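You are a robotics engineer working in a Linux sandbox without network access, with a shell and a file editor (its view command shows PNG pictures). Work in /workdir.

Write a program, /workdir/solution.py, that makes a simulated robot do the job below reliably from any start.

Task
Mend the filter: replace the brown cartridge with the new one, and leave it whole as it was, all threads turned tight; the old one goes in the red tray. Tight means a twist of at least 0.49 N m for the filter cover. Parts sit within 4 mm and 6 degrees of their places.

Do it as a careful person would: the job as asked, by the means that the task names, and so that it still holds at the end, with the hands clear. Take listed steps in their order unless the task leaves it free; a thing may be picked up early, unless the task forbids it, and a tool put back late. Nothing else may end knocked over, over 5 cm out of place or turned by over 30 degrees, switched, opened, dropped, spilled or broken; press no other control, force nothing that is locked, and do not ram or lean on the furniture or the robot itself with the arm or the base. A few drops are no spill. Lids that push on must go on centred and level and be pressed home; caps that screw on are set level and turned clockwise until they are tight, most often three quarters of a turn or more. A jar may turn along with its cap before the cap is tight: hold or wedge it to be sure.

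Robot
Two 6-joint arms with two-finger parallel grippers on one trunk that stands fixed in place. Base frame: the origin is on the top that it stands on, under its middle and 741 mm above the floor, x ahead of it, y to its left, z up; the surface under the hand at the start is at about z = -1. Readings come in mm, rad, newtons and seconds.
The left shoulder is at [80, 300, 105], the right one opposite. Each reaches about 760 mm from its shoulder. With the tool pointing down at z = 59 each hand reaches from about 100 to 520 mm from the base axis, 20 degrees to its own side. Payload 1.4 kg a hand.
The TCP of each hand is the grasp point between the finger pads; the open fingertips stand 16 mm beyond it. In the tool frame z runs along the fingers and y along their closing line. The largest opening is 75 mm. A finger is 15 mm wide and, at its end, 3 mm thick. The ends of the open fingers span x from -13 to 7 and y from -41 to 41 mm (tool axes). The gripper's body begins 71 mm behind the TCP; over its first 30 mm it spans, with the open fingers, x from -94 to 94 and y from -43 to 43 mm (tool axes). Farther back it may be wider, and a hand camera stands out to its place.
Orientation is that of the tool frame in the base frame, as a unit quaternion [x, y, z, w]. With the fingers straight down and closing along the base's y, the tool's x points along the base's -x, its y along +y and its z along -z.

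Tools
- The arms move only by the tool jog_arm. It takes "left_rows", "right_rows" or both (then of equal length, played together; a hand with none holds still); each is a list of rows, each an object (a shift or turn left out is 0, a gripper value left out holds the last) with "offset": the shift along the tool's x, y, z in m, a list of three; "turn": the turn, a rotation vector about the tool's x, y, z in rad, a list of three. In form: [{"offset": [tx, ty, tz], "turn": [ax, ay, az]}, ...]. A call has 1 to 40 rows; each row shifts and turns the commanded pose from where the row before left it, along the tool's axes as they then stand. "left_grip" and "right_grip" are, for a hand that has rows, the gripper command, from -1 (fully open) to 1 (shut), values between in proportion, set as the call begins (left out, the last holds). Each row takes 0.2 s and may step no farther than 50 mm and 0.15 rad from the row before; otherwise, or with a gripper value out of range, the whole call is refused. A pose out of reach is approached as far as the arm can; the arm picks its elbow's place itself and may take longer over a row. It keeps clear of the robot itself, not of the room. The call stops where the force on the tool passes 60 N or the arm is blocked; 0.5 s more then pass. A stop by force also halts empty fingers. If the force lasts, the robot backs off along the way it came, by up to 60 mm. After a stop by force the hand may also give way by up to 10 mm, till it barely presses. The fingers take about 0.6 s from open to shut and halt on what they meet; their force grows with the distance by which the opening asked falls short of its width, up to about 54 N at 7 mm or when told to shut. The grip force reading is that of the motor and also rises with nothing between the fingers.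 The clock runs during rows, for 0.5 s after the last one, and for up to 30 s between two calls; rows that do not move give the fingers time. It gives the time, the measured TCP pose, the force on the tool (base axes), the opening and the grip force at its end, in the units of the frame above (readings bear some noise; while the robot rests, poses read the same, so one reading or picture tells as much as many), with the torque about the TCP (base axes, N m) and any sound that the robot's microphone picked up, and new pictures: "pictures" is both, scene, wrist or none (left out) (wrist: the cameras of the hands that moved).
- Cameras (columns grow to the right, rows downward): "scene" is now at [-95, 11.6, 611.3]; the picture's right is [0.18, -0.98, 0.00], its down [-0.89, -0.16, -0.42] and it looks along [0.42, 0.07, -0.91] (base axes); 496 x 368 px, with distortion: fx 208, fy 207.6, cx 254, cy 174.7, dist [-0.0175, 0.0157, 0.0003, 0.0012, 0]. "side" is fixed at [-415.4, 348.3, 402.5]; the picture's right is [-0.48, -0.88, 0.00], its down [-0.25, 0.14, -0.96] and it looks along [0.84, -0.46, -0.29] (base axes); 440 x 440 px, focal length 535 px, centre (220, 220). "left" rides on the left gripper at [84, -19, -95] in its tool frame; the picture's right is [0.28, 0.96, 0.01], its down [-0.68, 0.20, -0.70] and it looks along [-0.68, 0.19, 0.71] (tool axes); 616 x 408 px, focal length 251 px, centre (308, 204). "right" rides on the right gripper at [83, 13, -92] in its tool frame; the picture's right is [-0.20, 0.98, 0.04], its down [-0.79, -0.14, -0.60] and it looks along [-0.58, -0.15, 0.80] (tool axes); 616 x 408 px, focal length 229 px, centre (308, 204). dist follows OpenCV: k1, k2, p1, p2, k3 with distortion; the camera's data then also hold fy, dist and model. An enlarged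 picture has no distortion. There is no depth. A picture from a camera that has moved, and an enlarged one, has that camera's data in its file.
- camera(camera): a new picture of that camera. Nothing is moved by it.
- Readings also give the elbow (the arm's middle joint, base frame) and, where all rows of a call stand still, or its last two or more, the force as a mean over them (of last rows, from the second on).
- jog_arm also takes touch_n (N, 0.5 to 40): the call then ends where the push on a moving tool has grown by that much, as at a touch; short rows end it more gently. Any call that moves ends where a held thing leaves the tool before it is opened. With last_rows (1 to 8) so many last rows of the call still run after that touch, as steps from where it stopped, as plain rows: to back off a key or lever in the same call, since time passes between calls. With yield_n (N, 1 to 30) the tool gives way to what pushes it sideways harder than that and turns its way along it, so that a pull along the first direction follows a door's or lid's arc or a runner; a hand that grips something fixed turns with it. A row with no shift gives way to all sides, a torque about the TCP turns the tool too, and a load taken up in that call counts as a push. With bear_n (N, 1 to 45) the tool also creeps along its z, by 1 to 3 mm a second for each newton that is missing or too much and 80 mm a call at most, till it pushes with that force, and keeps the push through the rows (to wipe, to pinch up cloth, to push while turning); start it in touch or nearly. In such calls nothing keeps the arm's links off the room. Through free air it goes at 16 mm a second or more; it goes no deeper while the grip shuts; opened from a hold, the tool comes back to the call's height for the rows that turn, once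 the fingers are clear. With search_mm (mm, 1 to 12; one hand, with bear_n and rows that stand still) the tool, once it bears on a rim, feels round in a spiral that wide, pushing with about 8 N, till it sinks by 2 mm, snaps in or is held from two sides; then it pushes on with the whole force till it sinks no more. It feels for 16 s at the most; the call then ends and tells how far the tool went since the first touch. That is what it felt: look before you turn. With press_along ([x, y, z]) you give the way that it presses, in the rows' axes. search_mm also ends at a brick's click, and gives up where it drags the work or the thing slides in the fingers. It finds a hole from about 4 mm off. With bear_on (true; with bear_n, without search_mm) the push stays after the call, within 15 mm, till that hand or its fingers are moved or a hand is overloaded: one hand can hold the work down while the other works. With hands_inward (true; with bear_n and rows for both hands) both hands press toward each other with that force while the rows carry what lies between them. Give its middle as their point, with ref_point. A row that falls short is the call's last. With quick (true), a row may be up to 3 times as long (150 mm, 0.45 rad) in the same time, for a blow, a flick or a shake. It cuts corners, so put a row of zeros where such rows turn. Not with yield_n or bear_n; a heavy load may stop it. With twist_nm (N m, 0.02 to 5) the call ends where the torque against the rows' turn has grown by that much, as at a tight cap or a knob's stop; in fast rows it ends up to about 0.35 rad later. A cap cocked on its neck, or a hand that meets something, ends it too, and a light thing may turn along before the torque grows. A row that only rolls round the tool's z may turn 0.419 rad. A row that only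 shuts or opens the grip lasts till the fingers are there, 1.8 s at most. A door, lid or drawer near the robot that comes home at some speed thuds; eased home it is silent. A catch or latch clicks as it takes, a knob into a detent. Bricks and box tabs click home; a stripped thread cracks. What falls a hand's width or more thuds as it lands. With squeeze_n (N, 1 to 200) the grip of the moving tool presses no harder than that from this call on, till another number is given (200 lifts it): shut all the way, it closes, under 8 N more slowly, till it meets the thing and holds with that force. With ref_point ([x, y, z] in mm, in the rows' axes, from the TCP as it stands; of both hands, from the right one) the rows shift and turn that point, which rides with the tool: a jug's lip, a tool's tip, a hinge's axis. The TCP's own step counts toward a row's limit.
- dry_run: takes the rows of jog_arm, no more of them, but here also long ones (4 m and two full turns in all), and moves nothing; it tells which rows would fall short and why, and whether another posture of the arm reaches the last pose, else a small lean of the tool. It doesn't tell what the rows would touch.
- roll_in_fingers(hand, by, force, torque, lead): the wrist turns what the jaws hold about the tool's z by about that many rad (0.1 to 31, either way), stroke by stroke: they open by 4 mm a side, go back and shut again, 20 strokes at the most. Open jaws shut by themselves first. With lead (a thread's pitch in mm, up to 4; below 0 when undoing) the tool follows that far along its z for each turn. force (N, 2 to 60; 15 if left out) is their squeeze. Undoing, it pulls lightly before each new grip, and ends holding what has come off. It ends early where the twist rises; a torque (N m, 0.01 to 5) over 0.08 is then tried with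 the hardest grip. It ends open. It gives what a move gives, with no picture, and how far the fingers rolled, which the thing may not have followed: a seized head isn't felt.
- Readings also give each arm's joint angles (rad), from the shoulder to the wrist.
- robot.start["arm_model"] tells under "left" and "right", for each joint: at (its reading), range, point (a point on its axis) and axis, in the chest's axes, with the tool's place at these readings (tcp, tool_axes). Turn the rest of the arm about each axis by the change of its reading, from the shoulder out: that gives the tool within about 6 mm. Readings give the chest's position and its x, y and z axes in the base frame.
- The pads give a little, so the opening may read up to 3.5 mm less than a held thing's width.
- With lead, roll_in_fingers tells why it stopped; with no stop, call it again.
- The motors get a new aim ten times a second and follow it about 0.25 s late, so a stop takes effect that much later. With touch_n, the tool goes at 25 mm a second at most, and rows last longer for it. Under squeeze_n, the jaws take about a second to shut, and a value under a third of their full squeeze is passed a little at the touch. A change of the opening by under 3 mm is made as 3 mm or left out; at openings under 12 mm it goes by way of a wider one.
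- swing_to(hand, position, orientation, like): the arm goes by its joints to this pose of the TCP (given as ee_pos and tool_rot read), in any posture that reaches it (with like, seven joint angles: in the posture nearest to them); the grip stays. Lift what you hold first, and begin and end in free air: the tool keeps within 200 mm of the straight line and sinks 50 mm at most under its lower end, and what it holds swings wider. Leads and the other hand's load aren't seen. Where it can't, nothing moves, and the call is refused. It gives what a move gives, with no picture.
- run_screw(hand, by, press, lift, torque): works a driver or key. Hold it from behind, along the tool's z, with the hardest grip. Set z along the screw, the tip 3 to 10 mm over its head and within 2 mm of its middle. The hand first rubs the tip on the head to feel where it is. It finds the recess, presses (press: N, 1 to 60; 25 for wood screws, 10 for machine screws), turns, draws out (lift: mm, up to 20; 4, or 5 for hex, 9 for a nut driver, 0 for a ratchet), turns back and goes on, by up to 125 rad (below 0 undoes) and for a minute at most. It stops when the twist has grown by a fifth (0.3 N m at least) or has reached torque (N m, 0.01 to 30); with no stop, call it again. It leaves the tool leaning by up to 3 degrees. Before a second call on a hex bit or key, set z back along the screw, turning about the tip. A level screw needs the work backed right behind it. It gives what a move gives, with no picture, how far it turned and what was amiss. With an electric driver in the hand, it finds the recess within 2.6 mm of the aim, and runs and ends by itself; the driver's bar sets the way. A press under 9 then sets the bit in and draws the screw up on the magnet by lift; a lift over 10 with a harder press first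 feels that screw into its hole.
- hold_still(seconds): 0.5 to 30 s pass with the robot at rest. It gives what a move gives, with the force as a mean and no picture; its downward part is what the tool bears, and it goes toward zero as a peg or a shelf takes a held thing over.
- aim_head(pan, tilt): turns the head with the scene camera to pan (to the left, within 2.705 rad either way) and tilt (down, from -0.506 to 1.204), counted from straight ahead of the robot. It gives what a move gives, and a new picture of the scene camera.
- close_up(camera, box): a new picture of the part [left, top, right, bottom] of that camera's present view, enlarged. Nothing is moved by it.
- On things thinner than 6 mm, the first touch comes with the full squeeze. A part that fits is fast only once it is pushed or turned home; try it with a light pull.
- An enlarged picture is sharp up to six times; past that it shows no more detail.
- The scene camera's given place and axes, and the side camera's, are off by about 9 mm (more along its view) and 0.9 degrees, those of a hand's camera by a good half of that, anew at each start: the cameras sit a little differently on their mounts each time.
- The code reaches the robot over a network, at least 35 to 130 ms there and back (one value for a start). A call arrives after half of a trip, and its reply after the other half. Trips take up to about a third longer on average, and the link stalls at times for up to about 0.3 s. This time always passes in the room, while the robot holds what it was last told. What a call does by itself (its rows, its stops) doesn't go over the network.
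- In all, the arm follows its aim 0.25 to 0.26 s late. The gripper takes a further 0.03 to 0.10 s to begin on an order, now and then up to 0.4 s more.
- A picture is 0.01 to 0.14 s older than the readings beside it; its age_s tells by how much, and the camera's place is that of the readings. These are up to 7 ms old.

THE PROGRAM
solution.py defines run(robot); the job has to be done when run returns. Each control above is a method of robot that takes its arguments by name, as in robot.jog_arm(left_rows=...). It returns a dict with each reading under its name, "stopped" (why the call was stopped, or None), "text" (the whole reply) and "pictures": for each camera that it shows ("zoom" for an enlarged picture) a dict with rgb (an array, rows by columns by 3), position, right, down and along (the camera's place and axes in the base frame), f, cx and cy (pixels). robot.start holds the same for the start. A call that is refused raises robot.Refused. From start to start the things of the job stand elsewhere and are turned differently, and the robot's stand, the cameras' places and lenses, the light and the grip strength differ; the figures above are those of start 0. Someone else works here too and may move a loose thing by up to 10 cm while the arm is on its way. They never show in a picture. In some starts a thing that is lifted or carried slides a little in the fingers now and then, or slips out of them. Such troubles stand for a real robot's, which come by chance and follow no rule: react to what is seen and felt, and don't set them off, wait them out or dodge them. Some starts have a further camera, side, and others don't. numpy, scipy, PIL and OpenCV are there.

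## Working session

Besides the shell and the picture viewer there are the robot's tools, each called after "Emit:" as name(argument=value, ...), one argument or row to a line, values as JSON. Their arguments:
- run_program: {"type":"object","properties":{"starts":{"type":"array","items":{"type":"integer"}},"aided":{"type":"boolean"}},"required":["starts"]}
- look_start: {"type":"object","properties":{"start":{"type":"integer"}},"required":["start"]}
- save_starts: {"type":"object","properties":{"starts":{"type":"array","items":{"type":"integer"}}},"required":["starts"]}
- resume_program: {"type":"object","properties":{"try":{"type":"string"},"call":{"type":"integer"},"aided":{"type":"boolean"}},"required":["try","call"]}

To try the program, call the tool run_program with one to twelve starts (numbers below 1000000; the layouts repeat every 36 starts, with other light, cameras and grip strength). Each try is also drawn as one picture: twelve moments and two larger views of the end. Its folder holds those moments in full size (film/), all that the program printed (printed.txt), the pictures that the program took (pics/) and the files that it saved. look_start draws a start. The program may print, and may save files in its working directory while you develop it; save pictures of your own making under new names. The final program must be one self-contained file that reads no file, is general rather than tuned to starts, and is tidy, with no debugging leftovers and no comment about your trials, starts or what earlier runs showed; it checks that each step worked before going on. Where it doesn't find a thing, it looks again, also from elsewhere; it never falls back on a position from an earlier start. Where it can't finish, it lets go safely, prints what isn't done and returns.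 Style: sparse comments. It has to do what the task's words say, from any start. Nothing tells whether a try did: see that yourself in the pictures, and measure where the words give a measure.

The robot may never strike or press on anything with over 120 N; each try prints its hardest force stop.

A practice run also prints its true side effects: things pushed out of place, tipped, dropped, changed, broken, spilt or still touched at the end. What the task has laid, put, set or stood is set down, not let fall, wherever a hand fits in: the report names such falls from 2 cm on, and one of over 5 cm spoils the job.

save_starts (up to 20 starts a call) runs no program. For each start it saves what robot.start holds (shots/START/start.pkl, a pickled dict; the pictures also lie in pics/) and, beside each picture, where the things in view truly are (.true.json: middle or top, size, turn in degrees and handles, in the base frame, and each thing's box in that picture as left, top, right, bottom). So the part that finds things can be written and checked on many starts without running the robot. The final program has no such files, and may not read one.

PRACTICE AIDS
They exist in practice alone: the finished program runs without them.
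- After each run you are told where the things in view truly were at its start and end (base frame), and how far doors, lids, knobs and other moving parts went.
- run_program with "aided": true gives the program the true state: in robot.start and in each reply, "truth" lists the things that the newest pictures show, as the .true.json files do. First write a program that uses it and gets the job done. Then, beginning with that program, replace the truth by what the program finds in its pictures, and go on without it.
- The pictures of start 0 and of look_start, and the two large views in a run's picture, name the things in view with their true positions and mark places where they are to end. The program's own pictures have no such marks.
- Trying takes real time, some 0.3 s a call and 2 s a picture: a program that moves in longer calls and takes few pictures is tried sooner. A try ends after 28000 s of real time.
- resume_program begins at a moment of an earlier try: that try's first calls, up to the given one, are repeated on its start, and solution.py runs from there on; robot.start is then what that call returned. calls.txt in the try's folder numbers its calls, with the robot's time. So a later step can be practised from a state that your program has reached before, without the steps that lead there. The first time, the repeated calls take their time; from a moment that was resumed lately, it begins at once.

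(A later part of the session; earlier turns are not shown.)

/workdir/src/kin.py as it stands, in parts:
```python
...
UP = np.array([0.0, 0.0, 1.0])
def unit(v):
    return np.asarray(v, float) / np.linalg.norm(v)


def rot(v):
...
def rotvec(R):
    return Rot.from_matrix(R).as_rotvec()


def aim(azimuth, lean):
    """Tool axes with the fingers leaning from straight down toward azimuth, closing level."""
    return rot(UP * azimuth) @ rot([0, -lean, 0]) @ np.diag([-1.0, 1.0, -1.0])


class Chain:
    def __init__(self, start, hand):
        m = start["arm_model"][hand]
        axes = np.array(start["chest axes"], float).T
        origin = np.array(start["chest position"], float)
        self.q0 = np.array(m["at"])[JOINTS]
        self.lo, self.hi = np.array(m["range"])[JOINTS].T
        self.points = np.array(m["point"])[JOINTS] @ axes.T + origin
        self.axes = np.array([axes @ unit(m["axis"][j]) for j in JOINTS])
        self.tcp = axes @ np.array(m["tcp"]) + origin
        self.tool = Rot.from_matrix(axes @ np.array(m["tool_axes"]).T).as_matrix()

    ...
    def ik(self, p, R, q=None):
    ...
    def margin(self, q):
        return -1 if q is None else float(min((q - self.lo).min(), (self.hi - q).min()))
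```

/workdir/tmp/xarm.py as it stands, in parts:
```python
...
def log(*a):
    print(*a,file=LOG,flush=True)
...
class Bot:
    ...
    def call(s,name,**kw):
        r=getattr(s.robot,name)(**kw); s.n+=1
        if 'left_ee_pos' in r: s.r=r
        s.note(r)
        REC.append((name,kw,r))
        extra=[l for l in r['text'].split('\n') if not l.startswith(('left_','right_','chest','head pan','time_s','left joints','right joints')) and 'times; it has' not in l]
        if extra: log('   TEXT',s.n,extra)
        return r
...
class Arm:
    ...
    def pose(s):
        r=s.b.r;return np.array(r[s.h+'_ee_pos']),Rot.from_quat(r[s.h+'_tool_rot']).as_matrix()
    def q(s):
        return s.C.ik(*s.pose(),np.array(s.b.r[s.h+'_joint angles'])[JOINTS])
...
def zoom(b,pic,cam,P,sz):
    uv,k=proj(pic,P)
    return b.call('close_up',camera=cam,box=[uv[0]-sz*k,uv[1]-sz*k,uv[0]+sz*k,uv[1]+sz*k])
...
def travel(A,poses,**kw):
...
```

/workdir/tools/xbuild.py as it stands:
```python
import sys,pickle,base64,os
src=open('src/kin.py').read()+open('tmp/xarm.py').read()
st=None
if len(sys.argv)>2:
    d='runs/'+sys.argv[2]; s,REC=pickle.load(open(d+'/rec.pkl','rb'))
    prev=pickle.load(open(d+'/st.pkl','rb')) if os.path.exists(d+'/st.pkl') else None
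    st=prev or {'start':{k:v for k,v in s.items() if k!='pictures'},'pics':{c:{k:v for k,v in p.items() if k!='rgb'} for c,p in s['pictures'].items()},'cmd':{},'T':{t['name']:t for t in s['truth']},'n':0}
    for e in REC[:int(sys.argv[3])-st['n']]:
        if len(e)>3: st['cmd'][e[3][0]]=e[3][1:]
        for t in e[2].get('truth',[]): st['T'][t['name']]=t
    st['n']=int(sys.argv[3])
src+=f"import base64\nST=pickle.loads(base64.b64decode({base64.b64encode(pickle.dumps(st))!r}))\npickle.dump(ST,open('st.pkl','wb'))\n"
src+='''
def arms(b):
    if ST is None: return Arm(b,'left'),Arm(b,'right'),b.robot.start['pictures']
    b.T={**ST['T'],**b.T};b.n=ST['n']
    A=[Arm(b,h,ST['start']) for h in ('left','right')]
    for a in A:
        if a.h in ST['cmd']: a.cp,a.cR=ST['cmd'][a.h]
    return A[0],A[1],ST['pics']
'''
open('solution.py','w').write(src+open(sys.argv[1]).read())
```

```bash
cd /workdir; d=$(ls -d runs/* | tail -1); echo $d; grep -v -E "settle|above|grip|open|back" $d/log.txt | sed -e 's/ dq \[[^]]*\]//' -e 's/ t [0-9.]* / /' -e 's/filter cover: //' | awk '/^\[/{printf " => %s",$0;next}{printf "\n%s",$0}' | grep -E "=>|TEXT" | tr -s ' ' | cut -c1-220
```

```text
runs/008_start0
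109 l at [307.1 -16. 311.4] err [ -3.9 3. -23.6] [5.3 4.3 0.4] F [1.0, -5.1, 3.6] [0.06, 0.05, 0.09] w 15.7 54.5 => [305.0, -25.0, 238.0] yaw 135.0 tilt 3 z [154.0, 322.0]
112 l at [314. -29.2 287.9] err [ 3.43 -10.1 1.46] [-1.4 0.6 -0.3] F [2.6, -3.7, 5.2] [-0.1, 0.02, -0.01] w 15.7 54.0 => [311.0, -40.0, 210.0] yaw 135.0 tilt 1 z [129.0, 292.0]
113 l at [307.9 -20.6 225.1] err [ -2.67 -1.5 -21.34] [ 3.2 3.7 -0.2] F [4.1, -5.1, 2.1] [-0.02, 0.09, -0.01] w 15.7 53.7 => [300.0, -24.0, 146.0] yaw 135.0 tilt 5 z [60.0, 232.0]
114 l at [307.6 -19.8 205.4] err [ -2.97 -0.7 -11.04] [ 2. 2.8 -0.2] F [2.3, -4.3, 2.4] [0.04, 0.12, 0.01] w 15.7 54.0 => [301.0, -24.0, 127.0] yaw 135.0 tilt 3 z [42.0, 211.0]
115 l at [309.8 -18.5 198.4] err [-0.77 0.6 -3.04] [1.1 1.6 0.2] F [1.0, -1.6, 4.4] [0.21, 0.24, 0.08] w 15.8 53.8 => [306.0, -27.0, 120.0] yaw 135.0 tilt 0 z [39.0, 201.0]
116 l at [310.1 -18.8 197.5] err [-0.47 0.3 11.06] [-0.4 0.5 0.3] F [1.0, -0.9, 9.4] [0.37, 0.67, -0.06] w 15.8 54.3 => [306.0, -27.0, 120.0] yaw 136.0 tilt 0 z [39.0, 201.0]
117 l turn at [309.7 -20.3 198.3] err [-5.05 3.95 6.8 ] [-0.4 1.8 2.2] F [-6.3, 4.9, 0.5] [-0.24, 0.25, 0.14] w 15.7 54.2 => [306.0, -27.0, 120.0] yaw 92.0 tilt 0 z [39.0, 201.0]
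118 l pull at [309.6 -19.8 199.2] err [ -0.1 0.5 -13.1] [ 0.7 0.7 -0. ] F [-5.67, 3.73, -10.04] [-0.6, -0.4, 0.08] w 15.7 53.3 => [306.0, -27.0, 120.0] yaw 92.0 tilt 0 z [39.0, 201.0]
124 r turn at [293.8 -24.3 210.6] err [-2.9 2.58 9.7 ] [ 1.4 -0.5 3.7] F [-1.1, -3.1, -0.6] [-0.35, 0.09, 0.19] w 15.5 54.0 => [306.0, -27.0, 119.0] yaw 5.0 tilt 0 z [38.0, 200.0]
125 r pull at [293.7 -24.5 211.8] err [ -0.1 -0.2 -12.8] [-0.3 0.2 -0.2] F [-0.09, -4.0, -11.51] [0.42, -0.66, 0.04] w 15.5 53.8 => [306.0, -27.0, 119.0] yaw 5.0 tilt 0 z [38.0, 200.0]
131 l turn at [309.2 -16.8 190. ] err [-2.8 8.22 2.9 ] [0.5 3.4 4.7] F [-4.2, 6.6, 0.2] [-0.43, 0.71, 0.19] w 15.7 54.5 => [306.0, -27.0, 118.0] yaw -84.0 tilt 0 z [37.0, 199.0]
132 l pull at [309. -16.2 190.8] err [ -0.2 0.6 -13.2] [ 0.7 0.7 -0.4] F [-4.57, 3.04, -9.33] [-0.62, -0.22, 0.01] w 15.7 53.5 => [306.0, -27.0, 118.0] yaw -85.0 tilt 0 z [37.0, 199.0]
138 r turn at [293.5 -24.2 205.7] err [-3.07 2.61 10. ] [ 1.4 -0.9 3.7] F [-3.2, -4.0, -0.1] [-0.33, -0.28, 0.17] w 15.7 54.0 => [306.0, -27.0, 117.0] yaw -175.0 tilt 0 z [36.0, 198.0]
139 r pull at [293.9 -24.5 206.8] err [ 0.4 -0.3 -12.9] [-0.1 0.1 -0.3] F [-0.57, -3.56, -10.95] [0.27, -0.72, -0.05] w 15.7 54.3 => [306.0, -27.0, 117.0] yaw -176.0 tilt 0 z [36.0, 198.0]
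145 l turn at [308.9 -15.5 188.1] err [-3.18 8.52 3. ] [0.6 3.4 4.6] F [-3.9, 8.5, -0.5] [-0.65, 0.57, 0.24] w 15.7 54.5 => [306.0, -27.0, 116.0] yaw 95.0 tilt 0 z [35.0, 197.0]
146 l pull at [308.9 -14.7 188.8] err [ 0. 0.8 -13.3] [ 0.8 0.9 -0.2] F [-4.39, 3.27, -8.94] [-0.6, -0.22, 0.01] w 15.7 54.0 => [306.0, -27.0, 116.0] yaw 95.0 tilt 0 z [35.0, 197.0]
152 r turn at [292. -24.2 204.6] err [-2.98 2.45 10.1 ] [ 1.5 -1.2 3.7] F [-2.5, -2.2, 0.7] [-0.39, -0.05, 0.17] w 15.7 53.7 => [306.0, -27.0, 115.0] yaw 5.0 tilt 0 z [34.0, 196.0]
157 l turn at [308.7 -14.1 187.4] err [-3.53 8.23 3. ] [0.9 3.6 4.7] F [-4.5, 7.0, 0.6] [-0.37, 0.66, 0.16] w 15.8 53.8 => [306.0, -27.0, 114.0] yaw -85.0 tilt 0 z [33.0, 195.0]
162 r turn at [293.9 -24.1 203.1] err [-2.9 2.5 10.1] [ 1.6 -1.1 3.8] F [-3.6, -3.1, -0.2] [-0.3, -0.33, 0.18] w 15.7 54.1 => [306.0, -27.0, 113.0] yaw -175.0 tilt 0 z [32.0, 194.0]
167 l turn at [308.8 -16.7 186.6] err [-3.21 8.12 2.9 ] [0.9 3.3 4.9] F [-3.1, 5.6, 0.5] [0.22, 0.84, 0.18] w 15.7 53.1 => [306.0, -27.0, 112.0] yaw 96.0 tilt 0 z [31.0, 193.0]
172 r turn at [291.2 -24.3 197. ] err [-2.77 2.34 9.9 ] [ 1.2 -0.5 3.7] F [-3.1, -3.3, 1.2] [-0.5, 0.03, 0.23] w 15.7 53.8 => [306.0, -27.0, 111.0] yaw 5.0 tilt 0 z [30.0, 192.0]
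177 l turn at [302.6 -19.2 184.9] err [0.49 1.38 4.3 ] [-0.4 -0.2 3.1] F [-1.7, -2.6, 4.7] [-0.75, -0.09, 0.16] w 15.8 54.1 => [306.0, -27.0, 111.0] yaw -2.0 tilt 0 z [30.0, 192.0]
178 l turn at [303. -17.9 184.1] err [-0.35 2.07 3.5 ] [-0.7 0.4 4. ] F [-4.5, -0.2, 3.2] [-0.99, -0.48, 0.2] w 15.8 53.8 => [306.0, -27.0, 111.0] yaw -12.0 tilt 0 z [30.0, 192.0]
179 l turn at [303.6 -16.9 183.5] err [-1.08 2.71 2.9 ] [-0.7 1. 4.6] F [-5.5, 0.6, 2.1] [-1.01, -0.41, 0.39] w 15.8 54.3 => [306.0, -27.0, 110.0] yaw -22.0 tilt 0 z [29.0, 192.0]
180 l turn at [304.1 -15.9 183. ] err [-1.96 3.59 2.4 ] [-0.4 2.2 5.2] F [-5.0, -0.5, 3.2] [-0.91, -0.33, 0.61] w 15.8 54.0 => [306.0, -27.0, 110.0] yaw -32.0 tilt 0 z [29.0, 191.0]
181 l turn at [304.8 -15.2 182.9] err [-2.63 4.43 2.3 ] [-0.2 3. 6. ] F [-4.3, -0.1, 3.9] [-0.8, -0.24, 0.8] w 15.8 54.1 => [306.0, -27.0, 110.0] yaw -41.0 tilt 0 z [29.0, 191.0]
182 l turn at [305.9 -14.7 182.6] err [-2.86 5.32 2. ] [-0.1 4.3 8.5] F [-5.5, -2.1, 4.7] [-0.11, -0.13, 1.79] w 16.8 53.9 => [306.0, -27.0, 110.0] yaw -45.0 tilt 0 z [29.0, 191.0]
183 l turn at [306.9 -16. 182.4] err [-3.09 4.64 1.8 ] [-0.3 5.2 11.4] F [-8.1, -6.3, 0.4] [0.69, -0.19, 2.75] w 21.0 54.8 => [306.0, -27.0, 110.0] yaw -45.0 tilt 0 z [29.0, 191.0]
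184 l turn at [308. -17.1 182.4] err [-3.09 4.38 1.8 ] [ 0.3 6.1 13.3] F [-13.6, -3.3, -0.4] [0.6, -0.61, 3.33] w 26.9 53.8 => [306.0, -27.0, 110.0] yaw -45.0 tilt 0 z [29.0, 191.0]
185 l turn at [307.5 -16.5 184.1] err [-4.51 6.01 3.5 ] [ 2.3 8.6 16.1] F [-14.6, -4.8, -0.7] [0.86, -0.28, 3.95] w 31.8 53.8 => [306.0, -27.0, 110.0] yaw -45.0 tilt 0 z [29.0, 191.0]
186 l turn at [306.9 -14.7 186.3] err [-5.84 8.98 5.7 ] [ 4.9 11.2 18.9] F [-12.4, -7.4, 3.0] [1.18, 0.07, 4.43] w 36.6 54.0 => [306.0, -27.0, 110.0] yaw -45.0 tilt 0 z [29.0, 191.0]
187 l turn at [306.6 -12.6 189.3] err [-6.63 12.37 8.7 ] [ 8.2 13.9 21.4] F [-14.3, -8.3, 2.1] [1.27, -0.26, 5.66] w 41.3 54.3 => [306.0, -27.0, 110.0] yaw -45.0 tilt 0 z [29.0, 191.0]
 TEXT 188 ['stops so far: 1', 'stopped in row 2 (left hand): the arm was blocked; the commanded pose is now the measured one']
188 l turn at [307.3 6.9 187.1] err [-6.18 33.23 6.5 ] [14.6 13. 23.3] F [6.0, 2.7, 4.9] [0.14, 0.19, -0.14] w 0.0 39.3 stopped in row 2 (left hand): the arm was blocked; the commanded pose is now the measured one => [30
 TEXT 189 ['stops so far: 1']
189 l turn at [319.8 -4.3 187.1] err [ 6.33 23.41 6.5 ] [13.5 9.9 26.9] F [-3.7, 4.4, -3.3] [0.05, -0.12, 0.02] w 0.0 39.1 => [306.0, -27.0, 110.0] yaw -45.0 tilt 0 z [29.0, 191.0]
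 TEXT 190 ['left hand out of reach, approached as far as the arm can: row 2 (row 2: joint 4 at its end (1 is at the shoulder); short by 1.0 mm and 0.087 rad)', 'stops so far: 1']
190 l turn at [318.8 -3.2 186.3] err [ 5.58 25.87 5.7 ] [13.5 8.4 33.6] F [-5.7, 5.3, -5.2] [0.04, -0.1, 0.08] w 0.0 39.4 => [306.0, -27.0, 110.0] yaw -45.0 tilt 0 z [29.0, 191.0]
 TEXT 191 ['left hand out of reach, approached as far as the arm can: row 1 (row 1: joint 4 at its end (1 is at the shoulder); short by 1.0 mm and 0.087 rad)', 'stops so far: 1']
191 l turn at [318.8 -3.3 186.4] err [ 6.09 27.06 5.8 ] [14.1 7.1 43.8] dq None F [-1.1, 5.1, -2.0] [0.08, -0.11, 0.05] w 0.0 39.3 => [306.0, -27.0, 110.0] yaw -45.0 tilt 0 z [29.0, 191.0]
 TEXT 192 ['left hand out of reach, approached as far as the arm can: row 1 (row 1: joint 4 at its end (1 is at the shoulder); short by 1.0 mm and 0.087 rad)', 'stops so far: 1']
192 l turn at [319.1 -3.6 186.4] err [ 7.11 27.93 5.8 ] [14.4 5.4 53.7] dq None F [-0.8, 3.6, -1.9] [0.01, -0.12, 0.05] w 0.0 38.9 => [306.0, -27.0, 110.0] yaw -45.0 tilt 0 z [29.0, 191.0]
 TEXT 193 ['left hand out of reach, approached as far as the arm can: row 1 (row 1: joint 4 at its end (1 is at the shoulder); short by 1.0 mm and 0.087 rad)', 'stops so far: 1']
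193 l turn at [318.9 -3.5 186. ] err [ 7.85 29.05 5.4 ] [14.8 4.1 63.6] dq None F [-3.0, 5.3, -3.1] [0.07, -0.12, 0.08] w 0.0 39.5 => [306.0, -27.0, 110.0] yaw -45.0 tilt 0 z [29.0, 191.0]
```

```bash
cd /workdir
cat > tmp/e6.py <<'EOF'
def main(b):
    L,Rt,S=arms(b);t=b.T['filter cover'];c=np.array(t['centre']);c[2]=b.T['red tray']['foot_top_z'][0]
    park={'left':(np.array([300,330,280.]),aim(0.1,0.8)),'right':(np.array([300,-330,280.]),aim(-0.1,0.8))}
    for A in (L,Rt): travel(A,[(A.cp+[-50,0,50],aim(0,0.25)),park[A.h]],pictures='wrist')
    b.call('camera',camera='scene')
    zoom(b,S['scene'],'scene',c+[0,0,95],100)
    zoom(b,S['scene'],'scene',b.T['cartridge']['centre'],80)
    for A in (L,Rt):
        rad=np.arctan2(*(c-A.base)[1::-1])
        for daz,lean,back,z in ((0,35,60,240),(0,55,110,220),(40,45,70,235),(20,25,100,185),(-40,45,70,235),(-20,30,110,190),(0,45,150,200)):
            az=rad+np.radians(daz);p=c+[-back*np.cos(az),-back*np.sin(az),z]
            while A.C.margin(A.C.ik(p,aim(az,np.radians(lean)),A.q()))<0.05 and lean<70: lean+=5
            if lean>=70: continue
            try: travel(A,[(p,aim(az,np.radians(lean)))],still=2,pictures='wrist')
            except AssertionError: A.cp,A.cR=A.pose()
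        travel(A,[park[A.h]])
EOF
python3 tools/xbuild.py tmp/e6.py
```

```text
(no output)
```

Emit:
run_program(
  starts=[1,2,3,6,8,9],
  aided=true,
)

```text
start 1: the program ran to its end; ended at 47 s after 21 calls; force stops 0; side effects: none; picture: runs/009_start1/film.png
truly, at the start (base frame, mm): cartridge middle [175.0, -46.0, 60.0], turned -39.0 degrees; yellow guide plug middle [334.0, 109.0, 146.0], turned -88.0 degrees; filter cover middle [334.0, 109.0, 109.0], turned -88.0 degrees; brown cartridge middle [334.0, 109.0, 80.0], turned -88.0 degrees; scrap top [252.0, 315.0, 1.0], turned -109.0 degrees; red tray middle [252.0, 315.0, 15.0], turned -109.0 degrees; leaflet middle [628.0, 240.0, 130.0], turned -90.0 degrees
truly, at the end (base frame, mm): cartridge middle [175.0, -46.0, 60.0], turned -39.0 degrees; yellow guide plug middle [334.0, 109.0, 146.0], turned -88.0 degrees; filter cover middle [334.0, 109.0, 109.0], turned -88.0 degrees; brown cartridge middle [334.0, 109.0, 80.0], turned -88.0 degrees; scrap top [252.0, 315.0, 1.0], turned -109.0 degrees; red tray middle [252.0, 315.0, 15.0], turned -109.0 degrees; leaflet middle [628.0, 240.0, 130.0], turned -90.0 degrees

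start 2: the program ran to its end; ended at 46 s after 21 calls; force stops 0; side effects: none; picture: runs/009_start2/film.png
truly, at the start (base frame, mm): cartridge middle [387.0, -233.0, 56.0], turned 43.0 degrees; yellow guide plug middle [353.0, 6.0, 142.0], turned -86.0 degrees; filter cover middle [353.0, 6.0, 105.0], turned -86.0 degrees; brown cartridge middle [353.0, 6.0, 76.0], turned -86.0 degrees; scrap top [397.0, 287.0, -3.0], turned -113.0 degrees; red tray middle [397.0, 287.0, 11.0], turned -113.0 degrees; leaflet middle [582.0, -39.0, 126.0], turned -90.0 degrees
truly, at the end (base frame, mm): cartridge middle [387.0, -233.0, 56.0], turned 43.0 degrees; yellow guide plug middle [353.0, 6.0, 142.0], turned -86.0 degrees; filter cover middle [353.0, 6.0, 105.0], turned -86.0 degrees; brown cartridge middle [353.0, 6.0, 76.0], turned -86.0 degrees; scrap top [397.0, 287.0, -3.0], turned -113.0 degrees; red tray middle [397.0, 287.0, 11.0], turned -113.0 degrees; leaflet middle [582.0, -39.0, 126.0], turned -90.0 degrees

start 3: the program ran to its end; ended at 47 s after 21 calls; force stops 0; side effects: none; picture: runs/009_start3/film.png
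truly, at the start (base frame, mm): cartridge middle [253.0, -282.0, 55.0], turned -140.0 degrees; yellow guide plug middle [285.0, -56.0, 141.0], turned -99.0 degrees; filter cover middle [285.0, -56.0, 104.0], turned -99.0 degrees; brown cartridge middle [285.0, -56.0, 75.0], turned -99.0 degrees; scrap top [287.0, 156.0, -3.0], turned -66.0 degrees; red tray middle [287.0, 156.0, 10.0], turned -66.0 degrees; leaflet middle [498.0, -104.0, 125.0], turned -103.0 degrees
truly, at the end (base frame, mm): cartridge middle [253.0, -282.0, 55.0], turned -140.0 degrees; yellow guide plug middle [285.0, -56.0, 141.0], turned -99.0 degrees; filter cover middle [285.0, -56.0, 104.0], turned -99.0 degrees; brown cartridge middle [285.0, -56.0, 75.0], turned -99.0 degrees; scrap top [287.0, 156.0, -3.0], turned -66.0 degrees; red tray middle [287.0, 156.0, 10.0], turned -66.0 degrees; leaflet middle [498.0, -104.0, 125.0], turned -103.0 degrees

start 6: the program ran to its end; ended at 48 s after 21 calls; force stops 0; side effects: none; picture: runs/009_start6/film.png
truly, at the start (base frame, mm): cartridge middle [360.0, -263.0, 56.0], turned 161.0 degrees; yellow guide plug middle [311.0, -122.0, 142.0], turned -101.0 degrees; filter cover middle [311.0, -122.0, 105.0], turned -101.0 degrees; brown cartridge middle [311.0, -122.0, 76.0], turned -101.0 degrees; scrap top [341.0, 101.0, -3.0], turned -130.0 degrees; leaflet middle [589.0, -201.0, 126.0], turned -105.0 degrees; red tray middle [341.0, 101.0, 11.0], turned -130.0 degrees
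truly, at the end (base frame, mm): cartridge middle [360.0, -262.0, 56.0], turned 160.0 degrees; yellow guide plug middle [311.0, -122.0, 142.0], turned -101.0 degrees; filter cover middle [311.0, -122.0, 105.0], turned -101.0 degrees; brown cartridge middle [311.0, -122.0, 76.0], turned -101.0 degrees; scrap top [341.0, 101.0, -3.0], turned -130.0 degrees; red tray middle [341.0, 101.0, 11.0], turned -130.0 degrees; leaflet middle [589.0, -201.0, 126.0], turned -105.0 degrees

start 8: the program ran to its end; ended at 46 s after 21 calls; force stops 0; side effects: none; picture: runs/009_start8/film.png
truly, at the start (base frame, mm): cartridge middle [140.0, -164.0, 53.0], turned -89.0 degrees; yellow guide plug middle [338.0, 7.0, 139.0], turned -90.0 degrees; filter cover middle [338.0, 7.0, 102.0], turned -90.0 degrees; brown cartridge middle [338.0, 7.0, 73.0], turned -90.0 degrees; scrap top [355.0, 210.0, -6.0], turned -91.0 degrees; red tray middle [355.0, 210.0, 8.0], turned -91.0 degrees; leaflet middle [606.0, -70.0, 123.0], turned -105.0 degrees
truly, at the end (base frame, mm): cartridge middle [140.0, -164.0, 53.0], turned -89.0 degrees; yellow guide plug middle [338.0, 7.0, 139.0], turned -90.0 degrees; filter cover middle [338.0, 7.0, 102.0], turned -90.0 degrees; brown cartridge middle [338.0, 7.0, 73.0], turned -90.0 degrees; scrap top [355.0, 210.0, -6.0], turned -91.0 degrees; red tray middle [355.0, 210.0, 8.0], turned -91.0 degrees; leaflet middle [606.0, -70.0, 123.0], turned -105.0 degrees

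start 9: the program ran to its end; ended at 48 s after 21 calls; force stops 0; side effects: none; picture: runs/009_start9/film.png
truly, at the start (base frame, mm): cartridge middle [380.0, -217.0, 59.0], turned -157.0 degrees; yellow guide plug middle [369.0, -95.0, 145.0], turned -86.0 degrees; filter cover middle [369.0, -95.0, 107.0], turned -86.0 degrees; brown cartridge middle [369.0, -95.0, 79.0], turned -86.0 degrees; scrap top [289.0, 185.0, 0.0], turned -71.0 degrees; red tray middle [289.0, 185.0, 14.0], turned -71.0 degrees; leaflet middle [550.0, -60.0, 129.0], turned -85.0 degrees
truly, at the end (base frame, mm): cartridge middle [380.0, -217.0, 59.0], turned -157.0 degrees; yellow guide plug middle [369.0, -95.0, 145.0], turned -86.0 degrees; filter cover middle [369.0, -95.0, 107.0], turned -86.0 degrees; brown cartridge middle [369.0, -95.0, 79.0], turned -86.0 degrees; scrap top [289.0, 185.0, 0.0], turned -71.0 degrees; red tray middle [289.0, 185.0, 14.0], turned -71.0 degrees; leaflet middle [550.0, -60.0, 129.0], turned -85.0 degrees
```

```bash
cd /workdir; grep TEXT runs/009*/log.txt | grep -v taken | cut -c1-200
```

```text
(no output)
```

```bash
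cd /workdir
cat > src/vision.py <<'EOF'
import cv2
from scipy import ndimage


def squash(x):
    return 0.5 + 0.5 * np.tanh(x)


def rowdot(a, b):
    return np.sum(a * b, axis=-1)


def unit_rows(a):
    return a / (np.linalg.norm(a, axis=-1, keepdims=True) + 1e-12)


class View:
    """An undistorted picture, its camera, and how well each pixel matches each paint."""

    def __init__(self, picture):
        rgb = np.asarray(picture["rgb"])
        self.f, self.c = float(picture["f"]), np.array([picture["cx"], picture["cy"]], float) - 0.5
        if picture.get("dist") is not None:
            ideal = np.array([[self.f, 0, self.c[0]], [0, self.f, self.c[1]], [0, 0, 1]])
            real = ideal.copy()
            real[1, 1] = picture.get("fy", self.f)
            maps = cv2.initUndistortRectifyMap(real, np.array(picture["dist"], float), None, ideal, rgb.shape[1::-1], cv2.CV_32FC1)
            rgb = cv2.remap(rgb, *maps, cv2.INTER_LINEAR, borderMode=cv2.BORDER_REPLICATE)
        self.rgb = cv2.GaussianBlur(rgb.astype(np.float32), (0, 0), 0.7) + 4
        self.eye = np.array(picture["position"], float)
        self.R = Rot.from_matrix(np.column_stack([picture[k] for k in ("right", "down", "along")])).as_matrix()
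        self.size = np.array(rgb.shape[1::-1])
        self.blockers = []
        self.maps = {}

    def project(self, P):
        d = (P - self.eye) @ self.R
        return self.c + self.f * d[..., :2] / np.maximum(d[..., 2:], 1.0)

    def scale(self, P):
        return self.f / np.maximum((P - self.eye) @ self.R[:, 2], 1.0)

    def inside(self, uv, border=2):
        return np.all((uv >= border) & (uv <= self.size - 1 - border), axis=-1)

    def sample(self, image, uv):
        grid = uv.reshape(-1, uv.shape[-2], 2).astype(np.float32)
        out = np.concatenate([cv2.remap(image, grid[i:i + 30000], None, cv2.INTER_LINEAR, borderMode=cv2.BORDER_REPLICATE)
                              for i in range(0, len(grid), 30000)])
        return out.reshape(uv.shape[:-1] + image.shape[2:])

    def table_colour(self):
        uv = self.project(np.mgrid[20:480:8, -480:480:8, 0:1].reshape(3, -1).T.astype(float))
        colours = self.sample(self.rgb, uv[self.inside(uv)])
        spread = colours.max(axis=1) / colours.min(axis=1)
        colours = colours[spread <= max(1.45, np.percentile(spread, 25))]
        return np.median(colours / colours.mean(axis=1, keepdims=True), axis=0) * np.median(colours)

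    def classify(self, grey):
        r, g, b = np.log(self.rgb / grey.astype(np.float32)).transpose(2, 0, 1)
        light = np.log(self.rgb.mean(axis=2) / np.float32(grey.mean()))
        neutral = squash((0.22 - np.hypot(r - g, g - b)) / 0.07)
        self.maps = {
            "light": light,
            "neutral": neutral,
            "blue": squash((b - r - 0.42) / 0.25),
            "yellow": squash((g - b - 0.45) / 0.2) * squash((g - b - 1.5 * (r - g)) / 0.2) * squash((r - g - 0.08) / 0.08),
            "brown": squash((r - g - 0.2) / 0.1) * squash((2 * (r - g) - (g - b)) / 0.2) * squash((0.8 - (r - g)) / 0.15),
            "red": squash((r - g - 0.55) / 0.15),
            "white": (light - 0.6 * (1 - neutral)) / 0.25,
            "dark": (-light - 0.4 * (1 - neutral)) / 0.5,
        }
        return self


class Lathe:
    """A solid of revolution. The profile (r, z) runs out along the bottom, up, and in along the top."""

    def __init__(self, profile, paint, rims=()):
        self.profile, self.paint, self.rims = np.array(profile, float), paint, dict(rims)
        self.step = np.roll(self.profile, -1, axis=0) - self.profile
        self.normal = unit_rows(self.step[:, ::-1] * [1, -1])

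    def contour(self, eye, gap):
        """Yields points, tangents and outward directions of the outline seen from eye."""
        def spin(rz, phi):
            return np.stack(np.broadcast_arrays(rz[..., 0] * np.cos(phi), rz[..., 0] * np.sin(phi), rz[..., 1]), axis=-1)

        for k, (vertex, step, normal) in enumerate(zip(self.profile, self.step, self.normal)):
            before = self.normal[k - 1]
            if vertex[0] > 0 and before @ step < 0:
                phi = np.linspace(0, 2 * np.pi, int(2 * np.pi * vertex[0] / gap) + 4, endpoint=False)
                P, out = spin(vertex, phi), spin(before + normal, phi)
                facing = [rowdot(spin(n, phi), eye - P) > 0 for n in (before, normal)]
                keep = facing[0] != facing[1]
                if k in self.rims:
                    flat = facing[int(abs(normal[1]) > abs(before[1]))]
                    out[flat] = spin(np.array([self.rims[k], 0.0]), phi)[flat]
                    keep |= flat
                yield P[keep], spin(np.array([1.0, 0.0]), phi + np.pi / 2)[keep], out[keep]
            if normal[0] > 0.05:
                cos = (vertex[0] - normal[1] * (eye[2] - vertex[1]) / normal[0]) / (np.hypot(*eye[:2]) + 1e-9)
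                if abs(cos) < 1:
                    n = int(np.linalg.norm(step) / gap) + 1
                    along = vertex + np.outer((np.arange(n) + 0.5) / n, step)
                    for side in (-1, 1):
                        phi = np.full(n, np.arctan2(eye[1], eye[0]) + side * np.arccos(cos))
                        yield spin(along, phi), spin(unit(step), phi), spin(normal, phi)

    def hits(self, P, D, near, far):
        """Which rays P + t D meet the solid for some t between near and far."""
        (nr, nz), level = self.normal.T, rowdot(self.normal, self.profile)
        pz, dz = level - nz * P[:, 2:], -nz * D[:, 2:]
        pp, pd, dd = (rowdot(a[:, :2], b[:, :2])[:, None] for a, b in ((P, P), (P, D), (D, D)))
        a, b, c = nr ** 2 * dd - dz ** 2, nr ** 2 * pd - pz * dz, nr ** 2 * pp - pz ** 2
        a = np.where(np.abs(a) < 1e-12, 1e-12, a)
        square = np.where(np.abs(nr) < 1e-6, 0, b * b - a * c)
        met = np.zeros(len(P), bool)
        for sign in (-1, 1):
            t = (-b + sign * np.sqrt(np.maximum(square, 0))) / a
            rz = np.stack([np.sqrt(np.maximum(pp + 2 * t * pd + t * t * dd, 0)), P[:, 2:] + t * D[:, 2:]], axis=-1) - self.profile
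            s = rowdot(rz, self.step) / rowdot(self.step, self.step)
            on = (square >= 0) & (s >= 0) & (s <= 1) & (np.abs(rowdot(rz, self.normal)) < 0.01)
            met |= np.any(on & (t > near) & (t < np.reshape(far, (-1, 1))), axis=1)
        return met


class Hull:
    """A convex solid, grown by a rounding radius."""

    def __init__(self, corners, paint, radius=0.0):
        self.corners, self.paint, self.radius = np.array(corners, float), paint, radius
        hull = ConvexHull(self.corners)
        self.planes = hull.equations
        self.edges = [(*np.delete(face, i), k, other) for k, face in enumerate(hull.simplices)
                      for i, other in enumerate(hull.neighbors[k]) if k < other]

    def contour(self, eye, gap):
        facing = self.planes @ np.r_[eye, 1] > self.radius
        for i, j, k, other in self.edges:
            if facing[k] != facing[other]:
                a, step = self.corners[i], self.corners[j] - self.corners[i]
                n = int(np.linalg.norm(step) / gap) + 1
                P = a + np.outer((np.arange(n) + 0.5) / n, step)
                out = unit(np.cross(step, eye - a))
                out *= np.sign(out @ (self.planes[k, :3] + self.planes[other, :3]))
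                yield P + self.radius * out, np.tile(unit(step), (n, 1)), np.tile(out, (n, 1))

    def hits(self, P, D, near, far):
        rate = D @ self.planes[:, :3].T
        rate = np.where(np.abs(rate) < 1e-9, 1e-9, rate)
        t = (0.55 * self.radius - P @ self.planes[:, :3].T - self.planes[:, 3]) / rate
        enter, leave = np.where(rate < 0, t, -np.inf).max(axis=1), np.where(rate > 0, t, np.inf).min(axis=1)
        return np.maximum(enter, near) < np.minimum(leave, far)


def box(x, y, low, high):
    return [(i * x, j * y, z) for i in (-1, 1) for j in (-1, 1) for z in (low, high)]


class Pose:
    def __init__(self, p, R=None):
        self.p, self.R = np.array(p, float), np.eye(3) if R is None else np.array(R, float)

    def __matmul__(self, other):
        return Pose(self.p + self.R @ other.p, self.R @ other.R)

    def __call__(self, points):
        return np.asarray(points, float) @ self.R.T + self.p

    def inverse(self):
        return Pose(-self.R.T @ self.p, self.R.T)

    def shifted(self, d):
        return Pose(self.p + d, self.R)

    def turned(self, w, about):
        return Pose(about + rot(w) @ (self.p - about), rot(w) @ self.R)

    @property
    def axis(self):
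        return self.R[:, 2]


class Outline:
    """The visible outline of some solids at a pose in one view."""

    def __init__(self, view, solids, pose, others=(), gap=3.0):
        eye = pose.inverse()(view.eye)
        pieces = [(*piece, np.full(len(piece[0]), solid.paint)) for solid in solids for piece in solid.contour(eye, gap)]
        P, tangent, out, paint = map(np.concatenate, zip(*pieces))
        P, tangent, out = pose(P), tangent @ pose.R.T, out @ pose.R.T
        uv = view.project(P)
        sight, far = unit_rows(view.eye - P), np.linalg.norm(view.eye - P, axis=1)
        seen, plain = view.inside(uv, 4), np.zeros(len(P), bool)
        for group, at in [(solids, pose), *others, *view.blockers]:
            local, D = at.inverse()(P + 0.05 * out), sight @ at.R
            for solid in group:
                seen &= ~solid.hits(local, D, 0.7, far)
                plain |= (paint == solid.paint) & solid.hits(local, -D, 0.7, 400)
        along = unit_rows(view.project(P + 0.1 * tangent) - uv)
        normal = along[:, ::-1] * [1, -1]
        normal *= np.sign(rowdot(normal, view.project(P + 0.1 * out) - uv))[:, None]
        self.view, self.P, self.uv, self.normal = view, P[seen], uv[seen], normal[seen]
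        self.paint, self.plain = paint[seen], plain[seen] & ~np.isin(paint[seen], ["white", "dark"])

    def contrast(self, inner, outer):
        """How much each pair of spots looks like the inside and the outside of this outline (up to 1)."""
        view, score = self.view, np.zeros(inner.shape[:-1], np.float32)
        for paint in np.unique(self.paint):
            k = self.paint == paint
            a, b = (view.sample(view.maps[paint], uv[..., k, :]) for uv in (inner, outer))
            if paint in ("white", "dark"):
                step = np.tanh(a - b)
                score[..., k] = np.maximum(step, -0.4 * step) if paint == "white" else step
            else:
                shade = np.subtract(*(view.sample(view.maps["light"], uv[..., k, :]) for uv in (inner, outer)))
                shade = 0.6 * np.minimum(a, b) * np.tanh(np.abs(shade) / 0.2)
                score[..., k] = a - b + shade * np.where(self.plain[k], 1, 0.4)
        return score

    def scores(self, shifts, reach):
        uv = self.view.project(self.P + shifts[:, None])
        return (self.contrast(uv - reach * self.normal, uv + reach * self.normal) * self.view.inside(uv)).mean(axis=1)

    def edges(self, reach):
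        """Distance along each normal to the best edge within reach pixels, and its strength."""
        view = self.view
        d = np.arange(-np.ceil(reach) - 0.5, np.ceil(reach) + 1, 0.5)
        line = self.uv + d[:, None, None] * self.normal
        side = self.normal[:, ::-1] * [1, -1]
        inner, outer = (sum(view.sample(view.rgb, line + a * self.normal + s * side) for s in (-1, 0, 1)) for a in (-0.7, 0.7))
        slope = np.linalg.norm(outer - inner, axis=-1)
        match = self.contrast(line - 2 * self.normal, line + 2 * self.normal)[1:-1]
        low, mid, high = slope[:-2], slope[1:-1], slope[2:]
        worth = (mid > low) * (mid >= high) * match * np.sqrt(mid) * np.exp(-0.7 * (d[1:-1, None] / reach) ** 2)
        best, each = worth.argmax(axis=0), np.arange(len(self.P))
        low, mid, high = (a[best, each] for a in (low, mid, high))
        offset = d[1:-1][best] + 0.25 * np.clip((high - low) / (2 * mid - low - high + 1e-6), -1, 1)
        return offset, np.clip(match[best, each], 0, 1) * (worth[best, each] > 0)


class Fit:
    """The pose at which solids match the edges in some views, starting from a guess.

    spread: the guess's standard deviations, three shifts (mm) and three turns (rad) about the pivot.
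    """

    def __init__(self, views, solids, guess, spread, pivot, others=(), search=None):
        self.pose, self.quality, self.count, self.information = guess, 0.0, 0, np.zeros((6, 6))
        if search is not None:
            self.pose = guess.shifted(best_shift(views, solids, guess, search, others))
        prior = np.diag(1 / np.maximum(np.array(spread, float), 1e-5) ** 2)
        for reach_mm in (6, 5, 4, 3, 2, 1.5, 1.2, 1.2):
            centre = self.pose(pivot)
            rows = [self.measure(Outline(view, solids, self.pose, others, 2.0), centre, reach_mm) for view in views]
            J, offset, weight, agreed = map(np.concatenate, zip(*rows))
            if len(J) < 15:
                self.quality = 0.0
                return
            self.information = (J.T * weight) @ J
            self.quality, self.count = agreed.mean(), int(agreed.sum())
            drift = np.r_[centre - guess(pivot), rotvec(self.pose.R @ guess.R.T)]
            step = np.linalg.solve(self.information + prior, J.T @ (weight * offset) - prior @ drift)
            self.pose = self.pose.turned(step[3:], centre).shifted(step[:3])

    @staticmethod
    def measure(outline, centre, reach_mm):
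        view, P = outline.view, outline.P
        if len(P) == 0:
            return np.zeros((0, 6)), np.zeros(0), np.zeros(0), np.zeros(0, bool)
        reach = max(2.0, reach_mm * view.scale(centre))
        offset, strength = outline.edges(reach)
        grad = np.stack([rowdot(view.project(P + 0.1 * e) - outline.uv, outline.normal) / 0.1 for e in np.eye(3)], axis=1)
        noise = max(0.6, 0.25 * reach)
        weight = np.minimum(strength / 0.5, 1) / (1 + (offset / noise) ** 2) ** 2 / (4 * noise) ** 2
        return np.hstack([grad, np.cross(P - centre, grad)]), offset, weight, (strength > 0.12) & (np.abs(offset) < 2 * noise)


def best_shift(views, solids, pose, search, others):
    outlines = [o for o in (Outline(view, solids, pose, others, 4.0) for view in views) if len(o.P) > 10]
    best, span = np.zeros(3), np.array(search, float)
    for step in (6.0, 3.0):
        grid = np.meshgrid(*(np.arange(-(s // step), s // step + 1) * step for s in span))
        shifts = best + np.stack(grid, axis=-1).reshape(-1, 3)
        score = sum(o.scores(shifts, max(1.5, 0.6 * step * o.view.scale(o.P.mean(axis=0)))) for o in outlines)
        best = shifts[np.argmax(score - 0.03 * np.linalg.norm(shifts / np.maximum(search, 1), axis=1) ** 2)]
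        span = np.minimum(span, 1.5 * step)
    return best
EOF
sed -i 's/^from scipy import ndimage/from scipy import ndimage\nfrom scipy.spatial import ConvexHull/' src/vision.py
cat > tools/dev.py <<'EOF'
import pickle,glob,sys,json
exec(open('src/kin.py').read()+open('src/vision.py').read())
np.set_printoptions(precision=2,suppress=True,linewidth=220)
def load(d):
    s,REC=pickle.load(open(f'runs/{d}/rec.pkl','rb'));return s,REC
def truth(r): return {t['name']:t for t in r['truth']}
def draw(v,items,k=2,flip=False):
    im=cv2.resize(np.clip(v.rgb*1.3,0,255).astype(np.uint8),None,fx=k,fy=k,interpolation=cv2.INTER_CUBIC)
    for i,(solids,pose) in enumerate(items):
        o=Outline(v,solids,pose,[x for j,x in enumerate(items) if j!=i],2.0)
        if not len(o.P): continue
        off,st=o.edges(3)
        for uv,a,b in zip(o.uv,off,st):
            cv2.circle(im,tuple(np.round(((uv+0.5)*k-0.5)*16).astype(int)),14,(0,255,0) if abs(a)<1.2 and b>0.12 else (255,0,0),-1,cv2.LINE_AA,4)
    return im[::-1,::-1] if flip else im
def save(ims,cols,name='tmp/a.png'):
    h=max(i.shape[0] for i in ims);w=max(i.shape[1] for i in ims);rows=(len(ims)+cols-1)//cols
    M=np.zeros((h*rows,w*cols,3),np.uint8)
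    for k,i in enumerate(ims): M[k//cols*h:k//cols*h+i.shape[0],k%cols*w:k%cols*w+i.shape[1]]=i
    cv2.imwrite(name,M[:,:,::-1])
EOF
cat > tmp/g1.py <<'EOF'
exec(open('tools/dev.py').read())
G=dict(br=55,bz=26.5,br2=52.5,bz2=29.5,pz=5,px=75,py=62,cr=48.7,cz=50,cr2=41,cz2=62,ci=35,kr=41.2,k0=164,k1=166,kr2=38,k2=170,hl=30,ht=192.5,nr=41.5,nz=40,nr2=39.5,nz2=43,ni=34)
def model(G):
    g=type('G',(),G)
    base=[Lathe([(0,g.pz),(g.br,g.pz),(g.br,g.bz),(g.br2,g.bz2),(g.nr,g.bz2),(g.nr,g.nz),(g.nr2,g.nz2),(g.ni,g.nz2),(g.ni,20),(0,20)],'blue')]
    plate=[Hull(box(g.px-1,g.py-1,1,g.pz-1),'dark',1)]
    cover=[Lathe([(43,30.5),(g.cr,30.5),(g.cr,g.cz),(g.cr2,g.cz2),(g.ci,g.cz2),(g.ci,52),(43,44)],'blue'),
      Lathe([(0,g.k0),(g.kr,g.k0),(g.kr,g.k1),(g.kr2,g.k2),(0,g.k2)],'blue'),Hull(box(g.hl-3,5,g.k2+2,g.ht-3),'blue',3)]
    inner=[Lathe([(14,20),(27.5,20),(27.5,145),(14,145)],'brown'),Lathe([(0,145),(30,145),(30,148),(9,148),(9,162),(0,162)],'yellow')]
    return base,plate,cover,inner
if __name__=='__main__':
  ims=[]
  for st in (0,3):
    o=pickle.load(open(f'runs/004_start{st}/out.pkl','rb'));T=truth(o[0]);t=T['filter cover']
    pose=Pose([*t['centre'][:2],T['red tray']['foot_top_z'][0]],rot(UP*np.radians(t['yaw'])))
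    S=sum(model(G),[])
    for cam,k in (('side',1),('scene',5)):
        grey=View(o[0]['pictures'][cam]).table_colour()
        v=View(o[k]['pictures']['zoom']).classify(grey)
        import time;t0=time.time()
        F=Fit([v],S,pose,[20,20,20,.02,.02,.02],[0,0,90],search=[24,24,24])
        print(F.pose.p-pose.p,np.degrees(rotvec(F.pose.R@pose.R.T)),F.quality,F.count,time.time()-t0)
        ims.append(draw(v,[(S,F.pose)])[:,170:750])
  save(ims,4)
EOF
python3 tmp/g1.py
```

```text
[ 0.09  8.93 -4.29] [0.16 0.11 0.24] 0.56865127582017 468 0.291827917098999
[-25.   -10.23   4.52] [0.1  0.98 0.05] 0.6415525114155252 562 0.2878243923187256
[ 3.58 -1.56  8.77] [-0.36 -0.49  0.04] 0.6462585034013606 570 0.2704784870147705
[-10.81 -11.37   2.56] [-0.81  0.03 -0.44] 0.5391211146838156 503 0.2885880470275879
```

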